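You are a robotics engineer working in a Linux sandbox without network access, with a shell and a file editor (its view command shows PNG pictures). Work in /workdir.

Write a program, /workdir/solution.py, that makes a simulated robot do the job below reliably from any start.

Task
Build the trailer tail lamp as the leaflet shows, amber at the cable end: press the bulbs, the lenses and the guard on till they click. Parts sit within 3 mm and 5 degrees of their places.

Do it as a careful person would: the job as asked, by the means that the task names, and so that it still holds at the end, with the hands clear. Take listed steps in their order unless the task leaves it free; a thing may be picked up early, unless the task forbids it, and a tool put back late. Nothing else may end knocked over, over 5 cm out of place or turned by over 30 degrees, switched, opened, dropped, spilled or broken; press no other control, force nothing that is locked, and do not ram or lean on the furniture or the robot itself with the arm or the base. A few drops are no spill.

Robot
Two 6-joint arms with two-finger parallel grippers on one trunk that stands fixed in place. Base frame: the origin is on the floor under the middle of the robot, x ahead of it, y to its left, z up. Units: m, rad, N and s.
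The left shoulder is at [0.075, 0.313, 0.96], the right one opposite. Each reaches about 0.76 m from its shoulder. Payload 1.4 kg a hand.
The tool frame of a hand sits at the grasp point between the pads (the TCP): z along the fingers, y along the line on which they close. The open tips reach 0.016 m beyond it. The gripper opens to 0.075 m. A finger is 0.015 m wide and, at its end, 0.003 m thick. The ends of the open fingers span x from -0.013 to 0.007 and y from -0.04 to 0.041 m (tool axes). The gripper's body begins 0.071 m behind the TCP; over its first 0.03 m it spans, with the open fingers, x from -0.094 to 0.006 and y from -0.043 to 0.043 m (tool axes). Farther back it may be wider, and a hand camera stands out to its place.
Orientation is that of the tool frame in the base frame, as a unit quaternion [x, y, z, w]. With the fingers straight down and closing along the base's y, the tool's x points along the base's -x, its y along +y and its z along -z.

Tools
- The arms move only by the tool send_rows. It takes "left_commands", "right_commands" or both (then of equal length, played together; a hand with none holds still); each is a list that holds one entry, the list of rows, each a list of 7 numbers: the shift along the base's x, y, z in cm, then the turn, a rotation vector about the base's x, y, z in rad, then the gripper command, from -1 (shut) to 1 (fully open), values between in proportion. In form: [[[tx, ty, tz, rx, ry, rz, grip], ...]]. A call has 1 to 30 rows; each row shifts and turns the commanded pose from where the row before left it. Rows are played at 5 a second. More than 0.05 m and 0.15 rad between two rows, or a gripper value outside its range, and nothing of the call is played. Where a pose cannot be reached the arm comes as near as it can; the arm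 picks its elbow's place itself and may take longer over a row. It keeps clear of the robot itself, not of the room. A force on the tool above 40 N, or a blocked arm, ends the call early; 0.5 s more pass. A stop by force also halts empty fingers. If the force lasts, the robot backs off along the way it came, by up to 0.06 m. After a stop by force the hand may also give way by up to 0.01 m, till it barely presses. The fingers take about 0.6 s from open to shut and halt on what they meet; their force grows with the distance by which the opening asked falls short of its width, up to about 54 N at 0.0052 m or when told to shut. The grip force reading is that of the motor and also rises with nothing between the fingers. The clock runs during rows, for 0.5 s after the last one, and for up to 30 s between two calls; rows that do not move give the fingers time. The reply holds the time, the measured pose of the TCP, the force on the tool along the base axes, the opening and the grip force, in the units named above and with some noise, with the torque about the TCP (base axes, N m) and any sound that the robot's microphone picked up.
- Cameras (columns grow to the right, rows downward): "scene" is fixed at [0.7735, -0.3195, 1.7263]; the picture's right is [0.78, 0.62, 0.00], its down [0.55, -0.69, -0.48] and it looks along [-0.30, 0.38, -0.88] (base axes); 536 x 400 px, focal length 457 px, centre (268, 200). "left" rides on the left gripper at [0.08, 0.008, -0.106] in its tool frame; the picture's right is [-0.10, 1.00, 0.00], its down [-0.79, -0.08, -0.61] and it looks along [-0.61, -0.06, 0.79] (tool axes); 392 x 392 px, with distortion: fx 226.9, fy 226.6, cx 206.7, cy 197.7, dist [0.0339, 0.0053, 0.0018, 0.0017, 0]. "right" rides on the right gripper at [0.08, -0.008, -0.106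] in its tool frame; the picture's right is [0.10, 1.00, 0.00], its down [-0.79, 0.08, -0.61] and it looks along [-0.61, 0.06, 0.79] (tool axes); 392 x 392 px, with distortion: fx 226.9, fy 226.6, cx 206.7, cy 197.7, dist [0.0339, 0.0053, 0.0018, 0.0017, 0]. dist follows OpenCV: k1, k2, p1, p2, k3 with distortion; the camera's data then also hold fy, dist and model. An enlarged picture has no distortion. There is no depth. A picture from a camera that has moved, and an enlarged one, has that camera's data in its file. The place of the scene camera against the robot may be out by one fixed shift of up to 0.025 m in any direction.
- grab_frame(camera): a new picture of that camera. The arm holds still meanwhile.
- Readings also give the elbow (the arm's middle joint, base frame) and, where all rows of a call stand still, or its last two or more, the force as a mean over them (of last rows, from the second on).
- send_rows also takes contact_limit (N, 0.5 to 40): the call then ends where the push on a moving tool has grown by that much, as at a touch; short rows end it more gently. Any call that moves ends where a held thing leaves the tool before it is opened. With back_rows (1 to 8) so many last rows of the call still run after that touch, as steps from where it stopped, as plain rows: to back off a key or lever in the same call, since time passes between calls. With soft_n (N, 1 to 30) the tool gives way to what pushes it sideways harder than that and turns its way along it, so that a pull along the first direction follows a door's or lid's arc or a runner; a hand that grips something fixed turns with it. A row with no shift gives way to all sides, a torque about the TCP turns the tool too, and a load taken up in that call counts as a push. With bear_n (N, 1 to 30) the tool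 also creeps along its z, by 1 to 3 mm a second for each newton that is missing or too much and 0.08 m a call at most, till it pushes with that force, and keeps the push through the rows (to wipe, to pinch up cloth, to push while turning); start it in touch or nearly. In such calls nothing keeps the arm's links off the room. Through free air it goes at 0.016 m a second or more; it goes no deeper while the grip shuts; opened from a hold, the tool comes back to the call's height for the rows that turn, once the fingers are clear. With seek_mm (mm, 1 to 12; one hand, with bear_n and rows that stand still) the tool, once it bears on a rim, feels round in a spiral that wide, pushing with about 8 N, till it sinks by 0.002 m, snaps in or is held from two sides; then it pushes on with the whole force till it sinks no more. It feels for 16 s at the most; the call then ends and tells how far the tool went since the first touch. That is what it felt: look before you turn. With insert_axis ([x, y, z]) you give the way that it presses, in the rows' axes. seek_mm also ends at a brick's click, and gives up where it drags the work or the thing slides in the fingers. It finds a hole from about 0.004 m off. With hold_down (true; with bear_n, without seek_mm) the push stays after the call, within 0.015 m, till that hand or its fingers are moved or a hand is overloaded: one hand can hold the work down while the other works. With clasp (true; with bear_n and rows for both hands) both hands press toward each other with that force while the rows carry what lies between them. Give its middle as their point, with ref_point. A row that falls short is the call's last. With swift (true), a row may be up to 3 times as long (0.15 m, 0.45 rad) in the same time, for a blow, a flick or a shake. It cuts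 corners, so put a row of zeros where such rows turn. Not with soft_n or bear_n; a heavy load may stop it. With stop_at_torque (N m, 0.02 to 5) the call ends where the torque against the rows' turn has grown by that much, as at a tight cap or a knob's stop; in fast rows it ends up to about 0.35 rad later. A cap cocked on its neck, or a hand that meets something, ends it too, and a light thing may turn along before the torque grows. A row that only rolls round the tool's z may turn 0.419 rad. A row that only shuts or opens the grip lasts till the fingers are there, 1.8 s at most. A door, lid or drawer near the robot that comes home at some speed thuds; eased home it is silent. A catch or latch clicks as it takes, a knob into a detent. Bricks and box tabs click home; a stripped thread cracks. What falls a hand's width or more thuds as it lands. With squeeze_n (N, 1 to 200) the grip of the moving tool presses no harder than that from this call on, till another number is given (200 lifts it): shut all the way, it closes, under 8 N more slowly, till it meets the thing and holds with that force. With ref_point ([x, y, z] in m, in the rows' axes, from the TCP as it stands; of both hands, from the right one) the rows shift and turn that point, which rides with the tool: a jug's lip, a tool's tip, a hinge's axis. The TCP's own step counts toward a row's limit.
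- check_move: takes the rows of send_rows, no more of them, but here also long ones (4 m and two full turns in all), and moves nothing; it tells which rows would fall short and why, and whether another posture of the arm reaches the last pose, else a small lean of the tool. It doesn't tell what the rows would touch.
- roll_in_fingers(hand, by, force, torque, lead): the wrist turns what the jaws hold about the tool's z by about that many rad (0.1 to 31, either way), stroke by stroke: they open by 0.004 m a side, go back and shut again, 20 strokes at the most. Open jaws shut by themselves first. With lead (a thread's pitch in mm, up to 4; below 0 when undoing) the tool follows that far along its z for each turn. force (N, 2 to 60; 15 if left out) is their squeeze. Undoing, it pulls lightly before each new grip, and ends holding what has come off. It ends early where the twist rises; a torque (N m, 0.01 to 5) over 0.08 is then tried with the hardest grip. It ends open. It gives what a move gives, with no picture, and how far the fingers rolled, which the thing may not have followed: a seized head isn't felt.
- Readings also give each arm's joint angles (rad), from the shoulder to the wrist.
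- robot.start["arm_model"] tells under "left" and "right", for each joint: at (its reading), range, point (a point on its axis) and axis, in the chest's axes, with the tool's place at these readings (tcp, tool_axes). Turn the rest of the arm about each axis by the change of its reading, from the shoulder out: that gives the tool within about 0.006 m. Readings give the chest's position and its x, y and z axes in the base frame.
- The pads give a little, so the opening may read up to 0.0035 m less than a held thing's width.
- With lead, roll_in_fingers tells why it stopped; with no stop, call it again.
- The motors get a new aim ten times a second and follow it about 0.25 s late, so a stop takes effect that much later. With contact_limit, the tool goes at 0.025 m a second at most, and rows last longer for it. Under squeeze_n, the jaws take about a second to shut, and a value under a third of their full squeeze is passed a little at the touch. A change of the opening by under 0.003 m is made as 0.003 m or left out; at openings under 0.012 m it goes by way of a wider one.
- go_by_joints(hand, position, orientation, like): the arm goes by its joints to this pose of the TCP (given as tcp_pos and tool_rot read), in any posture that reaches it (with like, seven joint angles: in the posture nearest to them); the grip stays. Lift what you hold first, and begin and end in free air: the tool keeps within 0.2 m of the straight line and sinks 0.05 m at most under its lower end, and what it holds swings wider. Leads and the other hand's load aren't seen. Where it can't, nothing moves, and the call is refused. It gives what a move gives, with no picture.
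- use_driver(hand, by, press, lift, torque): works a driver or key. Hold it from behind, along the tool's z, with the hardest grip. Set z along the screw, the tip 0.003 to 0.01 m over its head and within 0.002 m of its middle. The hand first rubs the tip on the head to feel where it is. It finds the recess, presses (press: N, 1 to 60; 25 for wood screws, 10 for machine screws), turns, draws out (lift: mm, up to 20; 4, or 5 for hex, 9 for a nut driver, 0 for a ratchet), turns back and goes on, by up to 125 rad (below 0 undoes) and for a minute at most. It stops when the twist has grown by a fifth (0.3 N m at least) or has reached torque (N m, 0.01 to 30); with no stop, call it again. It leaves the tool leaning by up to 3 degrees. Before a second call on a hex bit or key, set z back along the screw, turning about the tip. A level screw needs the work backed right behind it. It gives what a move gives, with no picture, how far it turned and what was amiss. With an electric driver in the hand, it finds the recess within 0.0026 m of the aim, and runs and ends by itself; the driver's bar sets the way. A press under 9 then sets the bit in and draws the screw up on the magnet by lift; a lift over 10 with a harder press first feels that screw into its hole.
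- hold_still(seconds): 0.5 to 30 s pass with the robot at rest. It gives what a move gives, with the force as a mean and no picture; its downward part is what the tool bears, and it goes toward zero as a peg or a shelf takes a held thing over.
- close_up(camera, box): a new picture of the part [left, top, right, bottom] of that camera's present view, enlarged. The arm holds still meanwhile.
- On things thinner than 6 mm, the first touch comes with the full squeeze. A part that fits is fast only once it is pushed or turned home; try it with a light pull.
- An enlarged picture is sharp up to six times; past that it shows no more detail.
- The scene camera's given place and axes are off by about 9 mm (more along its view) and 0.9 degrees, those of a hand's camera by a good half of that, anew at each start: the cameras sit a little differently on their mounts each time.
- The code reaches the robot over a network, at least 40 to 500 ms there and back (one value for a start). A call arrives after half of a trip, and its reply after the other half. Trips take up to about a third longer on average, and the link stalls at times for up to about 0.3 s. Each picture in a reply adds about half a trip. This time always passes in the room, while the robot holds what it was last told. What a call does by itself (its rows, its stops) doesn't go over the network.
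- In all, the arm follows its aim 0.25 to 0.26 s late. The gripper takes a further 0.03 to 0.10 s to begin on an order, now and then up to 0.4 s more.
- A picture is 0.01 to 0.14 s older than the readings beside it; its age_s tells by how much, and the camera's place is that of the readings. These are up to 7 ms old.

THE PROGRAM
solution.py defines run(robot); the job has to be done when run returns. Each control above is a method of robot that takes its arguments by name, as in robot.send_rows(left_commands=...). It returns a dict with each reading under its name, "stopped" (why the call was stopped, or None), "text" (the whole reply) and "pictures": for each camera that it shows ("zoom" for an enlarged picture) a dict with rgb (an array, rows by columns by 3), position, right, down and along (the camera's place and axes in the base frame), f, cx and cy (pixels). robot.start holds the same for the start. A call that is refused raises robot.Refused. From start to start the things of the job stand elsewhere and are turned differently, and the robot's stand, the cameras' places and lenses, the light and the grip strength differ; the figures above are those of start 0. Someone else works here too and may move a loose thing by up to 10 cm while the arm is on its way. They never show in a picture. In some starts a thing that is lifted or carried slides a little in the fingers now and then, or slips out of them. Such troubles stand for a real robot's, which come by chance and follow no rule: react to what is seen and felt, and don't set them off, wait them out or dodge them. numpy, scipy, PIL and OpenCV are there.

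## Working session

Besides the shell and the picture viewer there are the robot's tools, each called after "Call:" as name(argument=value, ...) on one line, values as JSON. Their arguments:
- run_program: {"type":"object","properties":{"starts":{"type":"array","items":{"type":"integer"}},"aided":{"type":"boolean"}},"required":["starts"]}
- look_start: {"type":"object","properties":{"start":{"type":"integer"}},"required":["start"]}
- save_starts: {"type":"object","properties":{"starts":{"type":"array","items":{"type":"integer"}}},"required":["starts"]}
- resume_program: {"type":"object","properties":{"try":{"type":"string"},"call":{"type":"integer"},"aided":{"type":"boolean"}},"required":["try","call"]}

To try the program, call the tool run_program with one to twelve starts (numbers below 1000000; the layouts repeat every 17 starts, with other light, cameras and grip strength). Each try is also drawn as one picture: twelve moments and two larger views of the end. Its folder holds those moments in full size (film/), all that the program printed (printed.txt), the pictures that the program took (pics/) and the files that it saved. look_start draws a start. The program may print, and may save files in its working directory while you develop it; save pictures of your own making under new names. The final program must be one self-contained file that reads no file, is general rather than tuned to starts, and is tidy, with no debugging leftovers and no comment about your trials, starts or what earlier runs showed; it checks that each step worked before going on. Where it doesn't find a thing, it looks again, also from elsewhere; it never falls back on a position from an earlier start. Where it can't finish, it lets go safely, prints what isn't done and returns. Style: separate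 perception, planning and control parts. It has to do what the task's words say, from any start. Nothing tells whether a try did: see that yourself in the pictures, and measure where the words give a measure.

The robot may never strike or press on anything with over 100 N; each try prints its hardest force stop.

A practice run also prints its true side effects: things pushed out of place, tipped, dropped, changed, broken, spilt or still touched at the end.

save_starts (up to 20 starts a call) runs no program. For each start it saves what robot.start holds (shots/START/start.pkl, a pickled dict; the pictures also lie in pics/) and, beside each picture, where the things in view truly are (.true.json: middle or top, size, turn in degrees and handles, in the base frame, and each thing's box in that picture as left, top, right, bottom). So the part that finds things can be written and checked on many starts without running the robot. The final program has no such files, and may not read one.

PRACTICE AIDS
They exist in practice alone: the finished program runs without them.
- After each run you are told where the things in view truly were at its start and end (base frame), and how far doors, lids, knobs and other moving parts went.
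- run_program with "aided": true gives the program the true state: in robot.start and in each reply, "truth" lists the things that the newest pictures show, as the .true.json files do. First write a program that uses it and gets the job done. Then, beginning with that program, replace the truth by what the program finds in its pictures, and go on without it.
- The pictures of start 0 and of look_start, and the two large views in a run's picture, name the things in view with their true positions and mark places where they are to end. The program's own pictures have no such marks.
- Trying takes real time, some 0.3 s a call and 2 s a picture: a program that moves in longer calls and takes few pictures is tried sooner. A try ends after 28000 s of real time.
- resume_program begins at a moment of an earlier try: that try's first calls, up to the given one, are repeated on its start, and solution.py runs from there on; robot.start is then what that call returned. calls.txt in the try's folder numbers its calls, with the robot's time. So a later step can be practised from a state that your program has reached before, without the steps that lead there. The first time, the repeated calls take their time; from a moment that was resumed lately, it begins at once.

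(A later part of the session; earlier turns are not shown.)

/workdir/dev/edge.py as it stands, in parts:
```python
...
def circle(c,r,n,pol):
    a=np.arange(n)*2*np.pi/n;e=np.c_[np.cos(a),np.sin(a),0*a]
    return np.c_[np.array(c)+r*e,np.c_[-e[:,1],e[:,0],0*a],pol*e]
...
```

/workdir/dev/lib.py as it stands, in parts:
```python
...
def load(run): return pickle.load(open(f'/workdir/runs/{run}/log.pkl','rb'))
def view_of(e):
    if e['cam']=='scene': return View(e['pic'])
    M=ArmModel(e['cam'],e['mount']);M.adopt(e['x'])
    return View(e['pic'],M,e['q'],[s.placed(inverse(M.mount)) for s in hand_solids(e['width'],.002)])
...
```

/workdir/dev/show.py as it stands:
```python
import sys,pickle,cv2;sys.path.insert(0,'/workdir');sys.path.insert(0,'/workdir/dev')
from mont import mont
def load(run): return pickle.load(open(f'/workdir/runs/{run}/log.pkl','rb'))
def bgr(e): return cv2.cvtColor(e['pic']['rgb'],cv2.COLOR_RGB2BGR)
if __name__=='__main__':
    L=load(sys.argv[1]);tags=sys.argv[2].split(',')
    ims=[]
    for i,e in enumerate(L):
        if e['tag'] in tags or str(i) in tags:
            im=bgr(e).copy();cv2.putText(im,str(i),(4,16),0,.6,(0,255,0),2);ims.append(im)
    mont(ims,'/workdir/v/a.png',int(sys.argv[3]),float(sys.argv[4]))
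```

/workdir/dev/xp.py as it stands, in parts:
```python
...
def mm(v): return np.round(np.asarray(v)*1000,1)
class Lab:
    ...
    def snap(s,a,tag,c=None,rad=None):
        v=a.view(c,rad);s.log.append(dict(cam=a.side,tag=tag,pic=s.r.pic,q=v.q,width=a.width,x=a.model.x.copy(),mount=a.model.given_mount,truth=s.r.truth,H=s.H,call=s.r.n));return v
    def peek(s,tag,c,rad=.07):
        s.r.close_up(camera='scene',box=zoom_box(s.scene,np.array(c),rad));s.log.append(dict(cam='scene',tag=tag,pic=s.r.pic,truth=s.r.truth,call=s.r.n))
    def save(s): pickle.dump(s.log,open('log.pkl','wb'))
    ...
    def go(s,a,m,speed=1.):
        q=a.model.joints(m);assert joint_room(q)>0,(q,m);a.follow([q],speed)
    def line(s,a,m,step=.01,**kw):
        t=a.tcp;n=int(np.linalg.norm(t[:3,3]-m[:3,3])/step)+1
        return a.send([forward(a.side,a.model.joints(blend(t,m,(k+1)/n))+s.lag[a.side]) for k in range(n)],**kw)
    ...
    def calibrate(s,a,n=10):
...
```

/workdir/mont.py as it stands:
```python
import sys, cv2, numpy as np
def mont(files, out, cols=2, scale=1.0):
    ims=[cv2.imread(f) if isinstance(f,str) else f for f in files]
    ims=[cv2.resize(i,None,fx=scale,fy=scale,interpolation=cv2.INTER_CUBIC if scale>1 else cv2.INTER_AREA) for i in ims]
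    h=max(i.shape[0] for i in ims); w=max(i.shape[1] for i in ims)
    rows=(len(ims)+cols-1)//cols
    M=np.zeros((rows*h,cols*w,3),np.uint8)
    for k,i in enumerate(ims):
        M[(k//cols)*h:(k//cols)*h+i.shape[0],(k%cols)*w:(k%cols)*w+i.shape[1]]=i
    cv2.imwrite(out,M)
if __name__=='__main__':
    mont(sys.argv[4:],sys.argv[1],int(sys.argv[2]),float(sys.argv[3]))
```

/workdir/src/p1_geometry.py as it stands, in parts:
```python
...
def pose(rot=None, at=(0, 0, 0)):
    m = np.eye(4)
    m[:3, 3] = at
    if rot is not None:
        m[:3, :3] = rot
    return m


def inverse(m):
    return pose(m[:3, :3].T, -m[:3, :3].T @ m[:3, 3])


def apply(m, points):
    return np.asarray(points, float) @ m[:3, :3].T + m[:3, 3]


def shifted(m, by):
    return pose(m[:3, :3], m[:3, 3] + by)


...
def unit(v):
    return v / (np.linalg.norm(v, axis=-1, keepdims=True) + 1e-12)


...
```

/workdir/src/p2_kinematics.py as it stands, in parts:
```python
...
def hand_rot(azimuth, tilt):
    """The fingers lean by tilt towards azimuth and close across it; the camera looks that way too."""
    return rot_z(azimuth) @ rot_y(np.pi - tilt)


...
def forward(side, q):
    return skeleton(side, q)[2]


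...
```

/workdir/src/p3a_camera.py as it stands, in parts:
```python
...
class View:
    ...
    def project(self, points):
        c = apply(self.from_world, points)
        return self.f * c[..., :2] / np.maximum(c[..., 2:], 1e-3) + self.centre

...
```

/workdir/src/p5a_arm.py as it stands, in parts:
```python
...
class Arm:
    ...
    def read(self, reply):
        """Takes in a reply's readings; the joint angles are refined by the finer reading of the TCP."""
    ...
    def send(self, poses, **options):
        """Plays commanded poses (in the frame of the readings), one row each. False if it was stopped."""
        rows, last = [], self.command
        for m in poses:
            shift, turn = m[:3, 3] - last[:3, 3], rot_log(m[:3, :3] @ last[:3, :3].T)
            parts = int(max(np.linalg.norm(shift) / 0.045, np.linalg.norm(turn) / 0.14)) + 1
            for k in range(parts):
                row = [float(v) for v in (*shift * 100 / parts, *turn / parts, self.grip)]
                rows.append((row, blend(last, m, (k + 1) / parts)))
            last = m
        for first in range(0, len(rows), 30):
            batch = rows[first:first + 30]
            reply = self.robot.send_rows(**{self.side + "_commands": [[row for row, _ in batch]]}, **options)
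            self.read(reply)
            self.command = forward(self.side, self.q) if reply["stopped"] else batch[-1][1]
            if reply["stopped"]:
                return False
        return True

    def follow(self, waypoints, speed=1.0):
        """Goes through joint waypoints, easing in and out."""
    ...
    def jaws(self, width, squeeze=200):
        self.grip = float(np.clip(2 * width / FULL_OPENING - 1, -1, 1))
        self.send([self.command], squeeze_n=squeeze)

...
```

```bash
cd /workdir && sed -n 2,62p runs/008_start1/printed.txt | cut -c1-230; python3 dev/show.py 008_start1 b_prez,b_at,b_held,b_laid,b_hover,bh_held,b_hoverz,b_s,b_down,b_afterz,b_poke 6 0.7
```

```text
 [  0.1   4.3  12.1  75.9   5.3  97.5   3.7   3.3   1.5  20.3  -5.6  -5.8  -1.4 -19.5   7.3   0.3  -2.5  -5.7  -4.5   2.1   2.8]
   bulb 0.9516129032258065 [ 1.  -1.5  0.3] -15.217434320974181
   arrive [ 3.1 -1.4  2.6] [-0.1  0.2 -0.3]
   relaxed [-1.1  0.9  0. ]
closed tcp [ 243.2 -440.8  760.7] w 22.8 F [ 0.29  0.14 -0.24] g 11.0 stop None
   held 0.9642857142857143 [  0.9   0.1  -2.3 -18.7 -10.1   0. ] sd [0.5 0.1 0.5 5.9 9.4 1. ]
   arrive [ 2.  -1.9  0.2] [-1.2 -2.8 -0.2]
   laid [-0.5 -4.  -1.3]
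   bulb 1.0 [-0.7  1.6  1.5] 156.86159273736516
   arrive [ 0.9 -0.1 12.8] [ 1.9  1.6 11.9] [ 1.7  1.7 10.7]
   relaxed [ 1.7  1.8 11. ]
closed tcp [278.3 -63.2 771.7] w 18.1 F [-0.52 -1.24 17.95] g 15.0 stop None
      TEXT 55 ['stopped in row 4 (right hand): the held thing left the tool; the commanded pose is now the measured one'] ["right joints allow a turn about the tool's z of", 'stopped in row 4 (right hand)']
   held 0.2702702702702703 [ -0.4   0.4   3.4  12.  -46.9  -0. ] sd [ 2.8  0.4  0.5 22.  61.7  1. ]
   sight 0.48 188 [-3.  -0.7  1.2]   held 0.35064935064935066 [  1.4  -2.5  -0.4  31.7 -76.5  -0. ] sd [ 2.3  0.4  0.3 14.5 42.3  1. ]
   arrive [ -2.6   4.5 -13.6] [-0.9  1.8 -0.4] [-0.2  0.5  0.2] [-0.4 -0.3  0.4] [-0.1 -0.3  0.2]
   hover (array([-116.,  -88.,   10.]), 79)
     down [-0.4 -0.3 12. ] [-0.9 -0.6  4.6] 0.0
     down [-0.1 -0.3  9. ] [0.6 0.  2.8] 0.0
     down [ 0.1 -0.3  6.4] [ 0.  -1.2  6.7] 0.0
     down [-0.1 -0.4  3.3] [-0.1  0.4  4.3] 0.0
     down [ 0.1 -0.4  0.3] [1.  0.1 2.8] 0.0
     down [ 0.  -0.4 -2.5] [0.1 0.  4. ] 0.0
     down [ 0.1 -0.4 -3.4] [-3.6 -0.7  8.8] 0.0
     down [ 0.1  0.8 -3.9] [-6.6 -3.3 16.2] 0.0
     down [ 2.   1.3 -4.2] [-6.6 -2.4 13.5] 0.0
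     down [ 2.2  1.3 -4.7] [-10.3  -3.9  18.1] 0.0
     down [ 5.   1.6 -4.8] [-8.1 -2.6 13.5] 0.0
   down (array([-116.,  -88.,   10.]), 79)
   after (array([-116.,  -88.,   10.]), 79)
   arrive [-3.3 -1.6 12.6] [ 0.3 -1.3  0.8] [-0.2 -0.8 -0.1]
     poke [ 0.1 -0.6 -0.1] [-0.8 -0.7  2.3]
     poke [ 0.3 -0.6 -6.5] [ 3.6  0.9 -0.4]
     poke [  0.4  -0.6 -12.6] [-0.9 -0.8  2.3]
     poke [  0.2  -0.7 -19. ] [0.7 0.6 2.7]
     poke [  1.3  -0.5 -24. ] [-0.4 -0.7  2.2]
     poke [  1.1  -0.6 -30.5] [ 1.2 -1.5  2.2]
     poke [  1.4  -0.6 -31. ] [-2.6 -1.1  6.7]
     poke [  1.2  -0.6 -31.6] [-2.4 -0.1  9.2]
   poked (array([-116.,  -88.,   10.]), 79)
   bulb 0.8387096774193549 [ 0.4 -0.3 -0.5] -0.07199309822101807
      TEXT 108 ["right hand out of reach, approached as far as the arm can: row 4 (row 4: the arm would meet the robot's body; short by 0.005 m and 0.07 rad)"] ['right hand out of reach, approached as far as the arm can', "right j
      TEXT 112 ["right hand out of reach, approached as far as the arm can: row 4 (row 4: the arm would meet the robot's body; short by 0.004 m and 0.0 rad)"] ['right hand out of reach, approached as far as the arm can', "right jo
      TEXT 113 ["right hand out of reach, approached as far as the arm can: row 6 (row 6: the arm would meet the robot's body; short by 0.003 m and 0.0 rad)"] ['right hand out of reach, approached as far as the arm can', "right jo
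   arrive [5.7 0.7 0.4] [-1.2  1.5 12.2] [-1.3 -0.2 15.8]
   relaxed [-4.2 -0.2 17.1]
closed tcp [ 209.7 -308.7  778.7] w 0.0 F [ 1.68  0.55 -1.61] g 0.1 stop None
      TEXT 118 ["right hand out of reach, approached as far as the arm can: row 1 (row 1: the arm would meet the robot's body; short by 0.004 m and 0.0 rad)"] ['right hand out of reach, approached as far as the arm can', "right jo
   held 0.045454545454545456 [-0.3  0.1  0.1 16.1  2.6 -0. ] sd [ 1.7  0.2  1.5 88.2 95.9  1. ]
   arrive [  7.7  -1.7 -10.5] [  6.6  -1.8 -10.3]
   laid [-115.7   -9.9    0.4]
   bulb 0.9850746268656716 [-0.9 -0.3  1.6] 156.15896996328726
Traceback (most recent call last):
  File "solution.py", line 46, in run
    az=heading(-B[:3,2])+(np.pi if tp<0 else 0);R=hand_rot(az,tp);m=pose(R,B[:3,3]-R@[0,0,.006]);up(L,a,.88);L.go(a,shifted(m,UP*.08));G=grab(L,a,m,B,S,.04,20,'b')
                                                                                                             ~~~~^^^^^^^^^^^^^^^^^^^^^
  File "/workdir/dev/xp.py", line 31, in go
```

View /workdir/v/a.png

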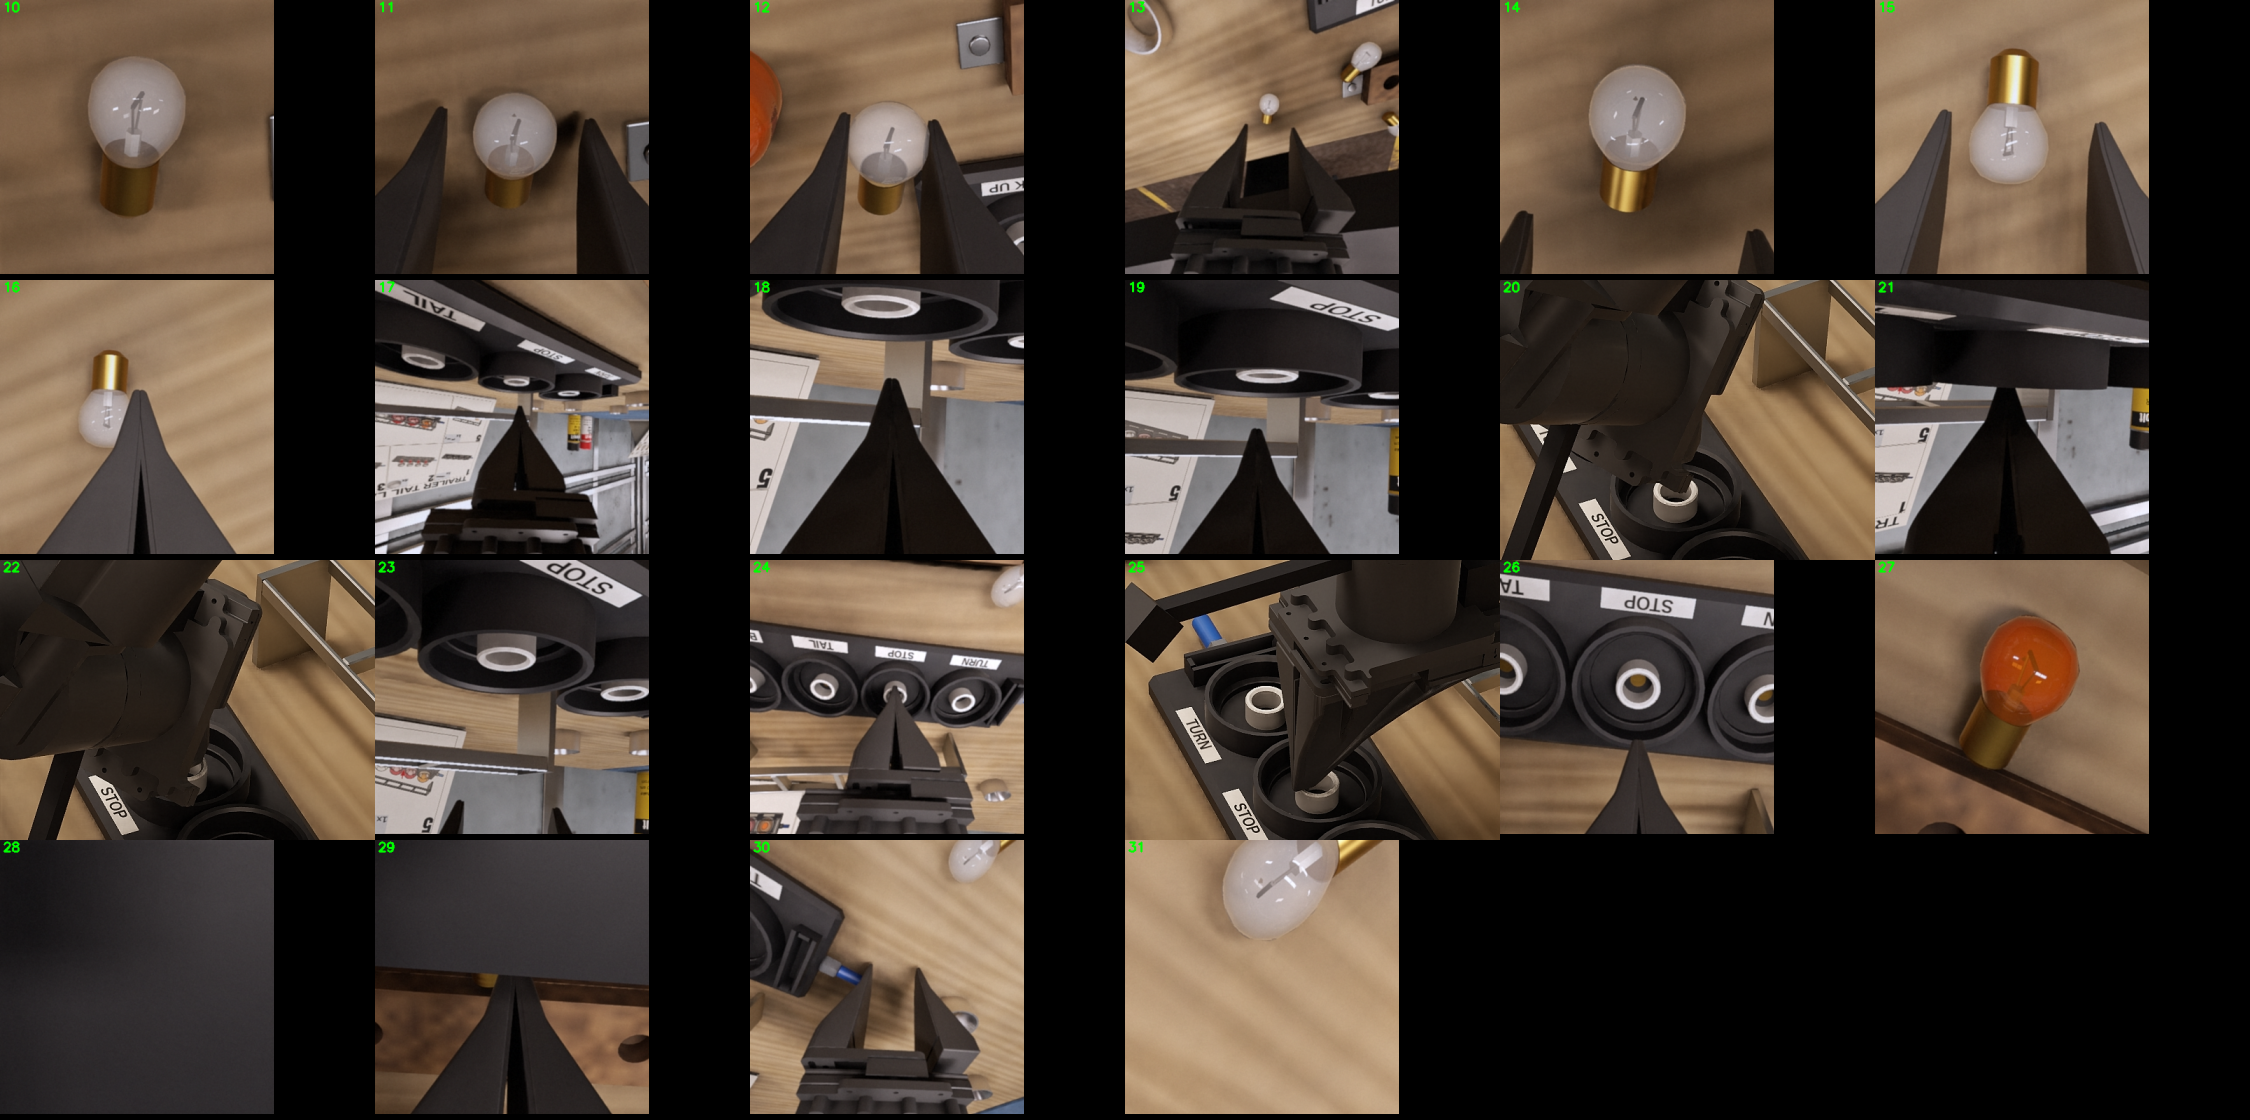

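```bash
cd /workdir && cat > solution.py <<'E'
import sys;sys.path.insert(0,'/workdir/dev')
from xp import *
def up(L,a,z=.9): L.go(a,shifted(a.tcp,UP*max(0,z-a.tcp[2,3])))
def touch(L,a,m,n):
    up(L,a,.95);L.go(a,shifted(m,UP*.05));L.line(a,m)
    for k in range(n):
        a.send([shifted(a.command,-UP*.004)])
        if a.force[2]>9: break
    print('     touch tcp z',mm(a.tcp[2,3]-.74),'cam z',mm((a.tcp@a.model.mount)[2,3]-.74),a.force,'up in tool',a.tcp[2,:3])
    L.line(a,shifted(m,UP*.05))
def run(robot):
  L=Lab(robot);a=L.arms['right'];b=L.arms['left']
  try:
    L.calibrate(a);H=L.H
    b.follow([np.array([1.2,0,1.6,1.45,0,0])]);a.follow([np.array([-1.2,0,1.6,1.45,0,0])]);L.peek('H',H[:3,3],.2);L.peek('plate',[.1,-.3,.88],.2);L.peek('plate',[.1,0,.88],.5)
    L.go(a,pose(hand_rot(0,0),[.3,-.3,1.]));L.calibrate(b,8)
    for az,tilt,w in ((0,0,.075),(np.pi/2,0,.075),(np.pi/2,0,0),(np.pi/2,.9,.075)):
        b.follow([np.array([0,0,1.6,1.45,0,0])]);a.jaws(w)
        L.go(a,pose(hand_rot(az,tilt),[.36,-.22,.85 if tilt==0 else .92]));C=apply(a.tcp,[-.02,0,-.09])
        cam=pose(hand_rot(-np.pi/2,.9))@b.model.mount;L.go(b,pose(hand_rot(-np.pi/2,.9),C-cam[:3,:3]@unit(np.array([0,-.2,1]))*.37-cam[:3,3]))
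        L.snap(b,'hand',C,.15);L.log[-1]['other']=a.tcp;L.peek('hand',C,.16);L.log[-1]['other']=a.tcp
    b.follow([np.array([1.2,0,1.6,1.45,0,0])]);a.jaws(.04)
    for tilt,p in((1.05,[.42,.15,.79]),(1.25,[.42,.15,.81]),(-.6,[.28,0.03,.80]),(-.85,[.26,.03,.83])):
        try: touch(L,a,pose(hand_rot(1.57 if tilt>0 else 1.6,tilt),p),18)
        except AssertionError as e: print('ik',tilt,e.args[0][0])
  finally: L.save()
E
```

```text
(no output)
```

Call:
run_program(starts=[9], aided=true)

```text
start 9: the program crashed; ended at 81 s after 49 calls; force stops 0; side effects: none; picture: runs/009_start9/film.png
truly, at the start (base frame, m): tail lamp housing middle [0.446, 0.087, 0.757], turned -94.0 degrees; reflector middle [0.32, 0.251, 0.751], turned -35.0 degrees; reflector middle [0.602, 0.324, 0.751], turned -48.0 degrees; reflector middle [0.461, 0.396, 0.751], turned -17.0 degrees; reflector middle [0.525, 0.321, 0.751], turned -82.0 degrees; amber bulb middle [0.262, 0.012, 0.75], turned -110.0 degrees; amber lens middle [0.428, -0.269, 0.763], turned 174.0 degrees; clear bulb middle [0.246, 0.159, 0.75], turned -169.0 degrees; red lens middle [0.574, -0.367, 0.763], turned -102.0 degrees; clear bulb middle [0.33, -0.13, 0.75], turned -126.0 degrees; red lens middle [0.454, -0.182, 0.763], turned -7.0 degrees; clear bulb middle [0.257, -0.046, 0.75], turned -132.0 degrees; white lens middle [0.608, -0.118, 0.763], turned -36.0 degrees; stone guard middle [0.567, 0.097, 0.771], turned -82.0 degrees
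truly, at the end (base frame, m): tail lamp housing middle [0.446, 0.087, 0.757], turned -94.0 degrees; reflector middle [0.32, 0.251, 0.751], turned -35.0 degrees; reflector middle [0.602, 0.324, 0.751], turned -48.0 degrees; reflector middle [0.461, 0.396, 0.751], turned -17.0 degrees; reflector middle [0.525, 0.321, 0.751], turned -82.0 degrees; amber bulb middle [0.262, 0.012, 0.75], turned -110.0 degrees; amber lens middle [0.428, -0.269, 0.763], turned 174.0 degrees; clear bulb middle [0.246, 0.159, 0.75], turned -169.0 degrees; red lens middle [0.574, -0.367, 0.763], turned -102.0 degrees; clear bulb middle [0.33, -0.13, 0.75], turned -126.0 degrees; red lens middle [0.454, -0.182, 0.763], turned -7.0 degrees; clear bulb middle [0.257, -0.046, 0.75], turned -132.0 degrees; white lens middle [0.608, -0.118, 0.763], turned -36.0 degrees; stone guard middle [0.567, 0.097, 0.771], turned -82.0 degrees
 -13.    1.4   0.1   1.1  -1.4  -1.9   0.1   0.2]
      TEXT 23 ['right hand out of reach, approached as far as the arm can: row 30 (row 30: joint 4 at its end (1 is at the shoulder); short by 0.009 m and 0.017 rad)'] ['right hand out of reach, approached as far as the arm can', "right joints allow a turn about the tool's z of"]
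      TEXT 24 ['right hand out of reach, approached as far as the arm can: row 1 (row 1: joint 4 at its end (1 is at the shoulder); short by 0.011 m and 0.017 rad)'] ['right hand out of reach, approached as far as the arm can', "right joints allow a turn about the tool's z of"]
      TEXT 28 ['right hand out of reach, approached as far as the arm can: row 1 (row 1: joint 4 at its end (1 is at the shoulder); short by 0.008 m and 0.07 rad)'] ['right hand out of reach, approached as far as the arm can', "right joints allow a turn about the tool's z of"]
   sight 0.88 526 [ 5.3  6.7 -4.4]   sight 0.83 535 [-0.3 -7.1 -3.7]   sight 0.75 416 [ 1.2 -1.7  2.1]   sight 0.85 454 [0.6 0.3 0.1]   sight 0.83 424 [-0.4  1.  -0. ]   sight 0.85 402 [0.9 0.  0. ]   sight 0.82 471 [-1.8 -0.9  0.6]   sight 0.85 530 [-1.2 -0.  -0.3]
 [  0.1   0.3   0.6 -26.3  17.9 -19.4   6.5   3.9  -0.3  -7.1  -0.1  -0.9   5.7 -12.4   7.6  -2.    2.6  -7.    1.5  -1.2  -0.5]
      TEXT 49 ['right hand out of reach, approached as far as the arm can: row 1 (row 1: joint 4 at its end (1 is at the shoulder); short by 0.039 m and 0.087 rad)'] ['right hand out of reach, approached as far as the arm can', "right joints allow a turn about the tool's z of"]
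Traceback (most recent call last):
  File "solution.py", line 20, in run
    cam=pose(hand_rot(-np.pi/2,.9))@b.model.mount;L.go(b,pose(hand_rot(-np.pi/2,.9),C-cam[:3,:3]@unit(np.array([0,-.2,1]))*.37-cam[:3,3]))
                                                  ~~~~^^^^^^^^^^^^^^^^^^^^^^^^^^^^^^^^^^^^^^^^^^^^^^^^^^^^^^^^^^^^^^^^^^^^^^^^^^^^^^^^^^^^
  File "/workdir/dev/xp.py", line 31, in go
    q=a.model.joints(m);assert joint_room(q)>0,(q,m);a.follow([q],speed)
                               ^^^^^^^^^^^^^^^
AssertionError: (None, array([[-0.    ,  1.    ,  0.    ,  0.3287],
       [ 0.6216,  0.    , -0.7833, -0.2731],
       [-0.7833,  0.    , -0.6216,  1.1693],
       [ 0.    ,  0.    ,  0.    ,  1.    ]]))
```

```bash
cd /workdir && sed -n 2,3p runs/009_start9/printed.txt | cut -c1-250; python3 - <<'E'
import pickle,numpy as np
for s in (1,9):
    d=pickle.load(open(f'shots/{s}/start.pkl','rb'))
    for side in('left','right'):
        m=d['arm_model'][side]
        print(s,side,m.keys() if isinstance(m,dict) else type(m), [ (j['range'],j['at']) for j in m['joints']] if 'joints' in m else m)
E
```

```text
   sight 0.86 445 [-0.3  0.3  0.6]      TEXT 20 ['right hand out of reach, approached as far as the arm can: row 1 (row 1: the arm would meet the other arm; short by 0.008 m and 0.122 rad)'] ['right hand out of reach, approached as far as the arm can
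   sight 0.86 443 [-0.3  0.   0.5]
1 left dict_keys(['at', 'range', 'point', 'axis', 'slides', 'tcp', 'tool_axes']) {'at': [-0.15184, 0.13509, 0.0, 1.77448, 1.24215, 1.58214, -0.14643], 'range': [[-2.58309, 3.01942], [-1.53589, 2.05949], [0.0, 0.0], [0.03491, 3.05433], [-1.53589, 1.53589], [0.03491, 3.10669], [-2.05949, 2.05949]], 'point': [[0.06, 0.3, -0.0409], [0.0798, 0.303, 0.0], [0.0798, 0.303, 0.0], [0.1149, 0.3084, 0.2616], [0.363, 0.3463, 0.2368], [0.4013, 0.3522, 0.1624], [0.3619, 0.3466, 0.1275]], 'axis': [[0.0, 0.0, -1.0], [-0.1512, 0.9885, 0.0], [0.0, 0.0, 0.0], [-0.1512, 0.9885, 0.0], [-0.1512, 0.9885, 0.0], [0.9885, 0.1512, -0.0101], [0.0117, -0.0097, 0.9999]], 'slides': [False, False, False, False, False, False, False], 'tcp': [0.3164, 0.3476, -0.003], 'tool_axes': [[-0.9999, -0.0054, 0.0116], [-0.0053, 0.9999, 0.0098], [-0.0117, 0.0097, -0.9999]]}
1 right dict_keys(['at', 'range', 'point', 'axis', 'slides', 'tcp', 'tool_axes']) {'at': [-0.41696, 0.2049, 0.0, 1.67307, 1.25035, 1.56294, -0.42167], 'range': [[-2.58309, 3.01942], [-1.53589, 2.05949], [0.0, 0.0], [0.03491, 3.05433], [-1.53589, 1.53589], [0.03491, 3.10669], [-2.05949, 2.05949]], 'point': [[0.06, -0.3, -0.0409], [0.0783, -0.3081, 0.0], [0.0783, -0.3081, 0.0], [0.1274, -0.3298, 0.2585], [0.3575, -0.4317, 0.2416], [0.3945, -0.4481, 0.1681], [0.359, -0.4321, 0.1323]], 'axis': [[0.0, 0.0, 1.0], [0.4049, 0.9144, 0.0], [0.0, 0.0, 0.0], [0.4049, 0.9144, 0.0], [0.4049, 0.9144, 0.0], [-0.9143, 0.4049, -0.0133], [0.0153, 0.0018, -0.9999]], 'slides': [False, False, False, False, False, False, False], 'tcp': [0.317, -0.4321, 0.0007], 'tool_axes': [[-0.9999, -0.0049, -0.0153], [-0.0049, 1.0, 0.0017], [0.0153, 0.0018, -0.9999]]}
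9 left dict_keys(['at', 'range', 'point', 'axis', 'slides', 'tcp', 'tool_axes']) {'at': [0.35779, 0.34383, 0.0, 1.49924, 1.2994, 1.56347, 0.35395], 'range': [[-2.58309, 3.01942], [-1.53589, 2.05949], [0.0, 0.0], [0.03491, 3.05433], [-1.53589, 1.53589], [0.03491, 3.10669], [-2.05949, 2.05949]], 'point': [[0.06, 0.3, -0.0409], [0.0787, 0.293, 0.0], [0.0787, 0.293, 0.0], [0.1621, 0.2618, 0.2486], [0.3982, 0.1735, 0.2405], [0.4352, 0.1597, 0.1664], [0.3981, 0.1733, 0.1312]], 'axis': [[0.0, 0.0, -1.0], [0.3502, 0.9367, 0.0], [0.0, 0.0, 0.0], [0.3502, 0.9367, 0.0], [0.3502, 0.9367, 0.0], [0.9367, -0.3502, -0.0008], [0.0033, 0.0066, 1.0]], 'slides': [False, False, False, False, False, False, False], 'tcp': [0.3536, 0.1726, 0.0003], 'tool_axes': [[-1.0, 0.0038, 0.0033], [0.0038, 1.0, -0.0066], [-0.0033, -0.0066, -1.0]]}
9 right dict_keys(['at', 'range', 'point', 'axis', 'slides', 'tcp', 'tool_axes']) {'at': [0.50143, 0.20612, 0.0, 1.51076, 1.42332, 1.56172, 0.49951], 'range': [[-2.58309, 3.01942], [-1.53589, 2.05949], [0.0, 0.0], [0.03491, 3.05433], [-1.53589, 1.53589], [0.03491, 3.10669], [-2.05949, 2.05949]], 'point': [[0.06, -0.3, -0.0409], [0.0775, -0.2904, 0.0], [0.0775, -0.2904, 0.0], [0.1249, -0.2644, 0.2584], [0.3451, -0.1437, 0.2821], [0.3799, -0.1247, 0.2082], [0.3451, -0.1434, 0.1728]], 'axis': [[0.0, 0.0, 1.0], [-0.4806, 0.8769, 0.0], [0.0, 0.0, 0.0], [-0.4806, 0.8769, 0.0], [-0.4806, 0.8769, 0.0], [-0.8769, -0.4806, -0.0014], [-0.0032, 0.0086, -1.0]], 'slides': [False, False, False, False, False, False, False], 'tcp': [0.3007, -0.1423, 0.042], 'tool_axes': [[-1.0, -0.0019, 0.0031], [-0.0019, 1.0, 0.0086], [-0.0032, 0.0086, -1.0]]}
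```

```bash
cd /workdir && sed -n 1,8p runs/009_start9/printed.txt | cut -c1-700
```

```text
   sight 0.79 481 [-0.4  3.8 -0.2]   sight 0.76 444 [ 2.1  0.2 -0.1]   sight 0.81 464 [ 1.4 -0.3 -1.2]   sight 0.82 499 [-0.4  0.7  0.2]   sight 0.92 466 [ 0.1 -0.1 -0. ]   sight 0.81 424 [ 0.   0.7 -0.5]   sight 0.78 344 [-0.4  0.  -0.7]   sight 0.64 234 [-0.5  0.2 -0.6]      TEXT 18 ['right hand out of reach, approached as far as the arm can: row 13 (row 13: the arm would meet the other arm; short by 0.005 m and 0.105 rad)', 'the right forearm leant on something, up to 7 N'] ['right hand out of reach, approached as far as the arm can', "right joints allow a turn about the tool's z of", 'the right forearm leant on something, up to 7 N']
   sight 0.86 445 [-0.3  0.3  0.6]      TEXT 20 ['right hand out of reach, approached as far as the arm can: row 1 (row 1: the arm would meet the other arm; short by 0.008 m and 0.122 rad)'] ['right hand out of reach, approached as far as the arm can', "right joints allow a turn about the tool's z of"]
   sight 0.86 443 [-0.3  0.   0.5]
 [  0.    6.9  -3.1  16.   -3.5  12.8   3.3  -0.8   3.7   2.9  -1.7   0.9 -10.9 -13.    1.4   0.1   1.1  -1.4  -1.9   0.1   0.2]
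      TEXT 23 ['right hand out of reach, approached as far as the arm can: row 30 (row 30: joint 4 at its end (1 is at the shoulder); short by 0.009 m and 0.017 rad)'] ['right hand out of reach, approached as far as the arm can', "right joints allow a turn about the tool's z of"]
      TEXT 24 ['right hand out of reach, approached as far as the arm can: row 1 (row 1: joint 4 at its end (1 is at the shoulder); short by 0.011 m and 0.017 rad)'] ['right hand out of reach, approached as far as the arm can', "right joints allow a turn about the tool's z of"]
      TEXT 28 ['right hand out of reach, approached as far as the arm can: row 1 (row 1: joint 4 at its end (1 is at the shoulder); short by 0.008 m and 0.07 rad)'] ['right hand out of reach, approached as far as the arm can', "right joints allow a turn about the tool's z of"]
   sight 0.88 526 [ 5.3  6.7 -4.4]   sight 0.83 535 [-0.3 -7.1 -3.7]   sight 0.75 416 [ 1.2 -1.7  2.1]   sight 0.85 454 [0.6 0.3 0.1]   sight 0.83 424 [-0.4  1.  -0. ]   sight 0.85 402 [0.9 0.  0. ]   sight 0.82 471 [-1.8 -0.9  0.6]   sight 0.85 530 [-1.2 -0.  -0.3]
```

```bash
cd /workdir && python3 - <<'E'
s=open('src/p5a_arm.py').read()
s=s.replace('''            self.command = forward(self.side, self.q) if reply["stopped"] else batch[-1][1]
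            if reply["stopped"]:
                return False
''','''            if reply["stopped"] or "out of reach" in reply["text"]:
                self.command = forward(self.side, self.q)
                return False
            self.command = batch[-1][1]
''')
open('src/p5a_arm.py','w').write(s)
s=open('solution.py').read()
i=s.index('    L.calibrate(a);H');j=s.index('    b.follow([np.array([1.2,0,1.6,1.45,0,0])]);a.jaws(.04)')
s=s[:i]+'''    H=L.H;b.follow([np.array([1.2,0,1.6,1.3,0,0])]);L.calibrate(a)
    a.follow([np.array([-1.2,0,1.6,1.3,0,0])]);L.peek('H',H[:3,3],.2);L.peek('plate',[.1,.3,.88],.2);L.peek('plate',[.1,0,.88],.5);L.calibrate(b,8)
    for az,tilt,w in ((0,0,.075),(np.pi/2,0,.075),(np.pi/2,0,0),(-np.pi/2,0,.075),(np.pi/2,.9,.075)):
        b.follow([np.array([0,0,1.6,1.3,0,0])]);a.jaws(w)
        L.go(a,pose(hand_rot(az,tilt),[.36,-.22,.88 if tilt==0 else .95]));C=apply(a.tcp,[-.02,0,-.09])
        R=hand_rot(-np.pi/2,.75);cam=pose(R)@b.model.mount;L.go(b,pose(R,C+[0,.38,.03]-cam[:3,3]))
        L.snap(b,'hand',C,.15);L.log[-1]['other']=a.tcp;L.log[-1]['ow']=a.width
'''+s[j:].replace('1.45','1.3').replace('[.42,.15,.79]','[.32,.1,.79]').replace('[.42,.15,.81]','[.32,.1,.81]').replace("(-.6,[.28,0.03,.80]),(-.85,[.26,.03,.83])","(-.6,[.3,-.45,.80]),(-.85,[.3,-.45,.83])").replace('1.57 if tilt>0 else 1.6','1.57 if tilt>0 else -1.57')
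s=s.replace("(1.05,[.32,.1,.79]),(1.25,[.32,.1,.81])","(1.05,[.30,-.60,.79]),(1.25,[.30,-.62,.81])").replace("1.57 if tilt>0 else -1.57","-1.57")
open('solution.py','w').write(s)
E
```

```text
(no output)
```

Call:
run_program(starts=[9], aided=true)

```text
start 9: the program ran to its end; ended at 210 s after 114 calls; force stops 0; side effects: none; picture: runs/010_start9/film.png
truly, at the start (base frame, m): tail lamp housing middle [0.446, 0.087, 0.757], turned -94.0 degrees; reflector middle [0.32, 0.251, 0.751], turned -35.0 degrees; reflector middle [0.602, 0.324, 0.751], turned -48.0 degrees; reflector middle [0.461, 0.396, 0.751], turned -17.0 degrees; reflector middle [0.525, 0.321, 0.751], turned -82.0 degrees; amber bulb middle [0.262, 0.012, 0.75], turned -110.0 degrees; amber lens middle [0.428, -0.269, 0.763], turned 174.0 degrees; clear bulb middle [0.246, 0.159, 0.75], turned -169.0 degrees; red lens middle [0.574, -0.367, 0.763], turned -102.0 degrees; clear bulb middle [0.33, -0.13, 0.75], turned -126.0 degrees; red lens middle [0.454, -0.182, 0.763], turned -7.0 degrees; clear bulb middle [0.257, -0.046, 0.75], turned -132.0 degrees; white lens middle [0.608, -0.118, 0.763], turned -36.0 degrees; stone guard middle [0.567, 0.097, 0.771], turned -82.0 degrees
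truly, at the end (base frame, m): tail lamp housing middle [0.446, 0.087, 0.757], turned -94.0 degrees; reflector middle [0.602, 0.324, 0.751], turned -48.0 degrees; reflector middle [0.461, 0.396, 0.751], turned -17.0 degrees; reflector middle [0.525, 0.321, 0.751], turned -82.0 degrees; amber bulb middle [0.262, 0.012, 0.75], turned -110.0 degrees; amber lens middle [0.428, -0.269, 0.763], turned 174.0 degrees; clear bulb middle [0.246, 0.159, 0.75], turned -169.0 degrees; red lens middle [0.574, -0.367, 0.763], turned -102.0 degrees; clear bulb middle [0.33, -0.13, 0.75], turned -126.0 degrees; red lens middle [0.454, -0.182, 0.763], turned -7.0 degrees; clear bulb middle [0.257, -0.046, 0.75], turned -132.0 degrees; white lens middle [0.608, -0.118, 0.763], turned -36.0 degrees; stone guard middle [0.567, 0.097, 0.771], turned -82.0 degrees
   sight 0.76 464 [0.1 3.7 0.1]   sight 0.75 444 [ 1.9  0.3 -0.5]   sight 0.82 470 [ 0.2 -0.2 -1.2]   sight 0.80 487 [-0.2  0.1  0.4]   sight 0.91 461 [ 0.1 -0.3 -0.1]   sight 0.82 433 [-0.3  0.3 -1.4]   sight 0.79 347 [ 0.1  0.2 -0.9]   sight 0.65 239 [-0.6  0.  -0.3]   sight 0.81 474 [-0.3 -0.2  0.6]   sight 0.85 434 [ 0.1  0.4 -0.2]
 [ -0.    7.6  -2.   13.1  -3.6   9.6   2.6  -1.4   2.9   1.7  -1.1   1.  -10.3 -11.2  -0.8  -0.2   1.8  -1.6   0.9   0.6   0.6]
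   sight 0.88 527 [ 5.7  7.1 -5.2]   sight 0.82 529 [-0.5 -7.3 -2.7]   sight 0.75 417 [ 1.1 -1.5  1.5]   sight 0.84 450 [0.4 0.2 0.2]   sight 0.82 418 [-1.1  0.4  0.2]   sight 0.85 398 [ 0.6 -0.3  0.3]   sight 0.82 472 [-2.2 -0.7  0.7]   sight 0.85 534 [-0.4  0.   0.2]
 [  0.1   2.3   0.  -27.8  15.4 -18.6   4.7   4.2   1.7  -7.4  -0.2   0.3   3.9 -10.2   7.8  -1.9   2.1  -6.8   0.5  -1.7  -0.9]
     touch tcp z 30.0 cam z 15.8 [-1.8  2.8 12.9] up in tool [-0.8652  0.001  -0.5014]
     touch tcp z 62.1 cam z 21.1 [-3.4  4.  12.7] up in tool [-0.9495  0.0066 -0.3138]
     touch tcp z 21.0 cam z 154.4 [-1.   0.3 10.2] up in tool [ 0.5728 -0.0022 -0.8197]
ik -0.85 [-0.8609  0.5452  1.5248  1.5649 -0.3758  0.604 ]
```

```bash
cd /workdir && cat > dev/t12.py <<'E'
from lib import *
L=load('010_start9');ims=[]
def rect(v,m,ax,xs,zs,other,k=3000):
    X,Z=np.meshgrid(np.arange(*xs,1/k),np.arange(*zs,1/k));P=np.zeros(X.shape+(3,));P[...,ax]=X;P[...,2]=Z;P[...,1-ax]=other
    px=v.project(apply(m,P)).astype(np.float32)
    im=cv2.remap(v.rgb[...,::-1].copy(),px[...,0],px[...,1],cv2.INTER_CUBIC);im=(255*(im/255.)**.5).astype(np.uint8)
    for x in np.arange(np.ceil(xs[0]*50),xs[1]*50)/50:
        for z in np.arange(np.ceil(zs[0]*50),zs[1]*50)/50: cv2.circle(im,(int((x-xs[0])*k),int((z-zs[0])*k)),2,(0,255,0) if abs(x)>1e-6 and abs(z)>1e-6 else (0,0,255),-1)
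    print(apply(inverse(m),v.eye));return im
for e,ax in zip([e for e in L if e['tag']=='hand'],(0,1,1,1,1)):
    ims.append(rect(view_of(e),e['other'],ax,(-.12,.12),(-.24,.03),0 if ax==0 else -.02))
ims.append(cv2.resize([e for e in L if e['tag']=='plate'][1]['pic']['rgb'][...,::-1],None,fx=1.34,fy=1.34))
mont(ims,'/workdir/v/a.png',3,.9)
E
export OMP_NUM_THREADS=1; cd dev && python3 t12.py
```

```text
[-0.0172  0.3857 -0.1224]
[-0.4055  0.0053 -0.1273]
[-0.4041  0.0049 -0.1287]
[ 0.3649  0.0057 -0.1269]
[-0.2886  0.0031  0.189 ]
```

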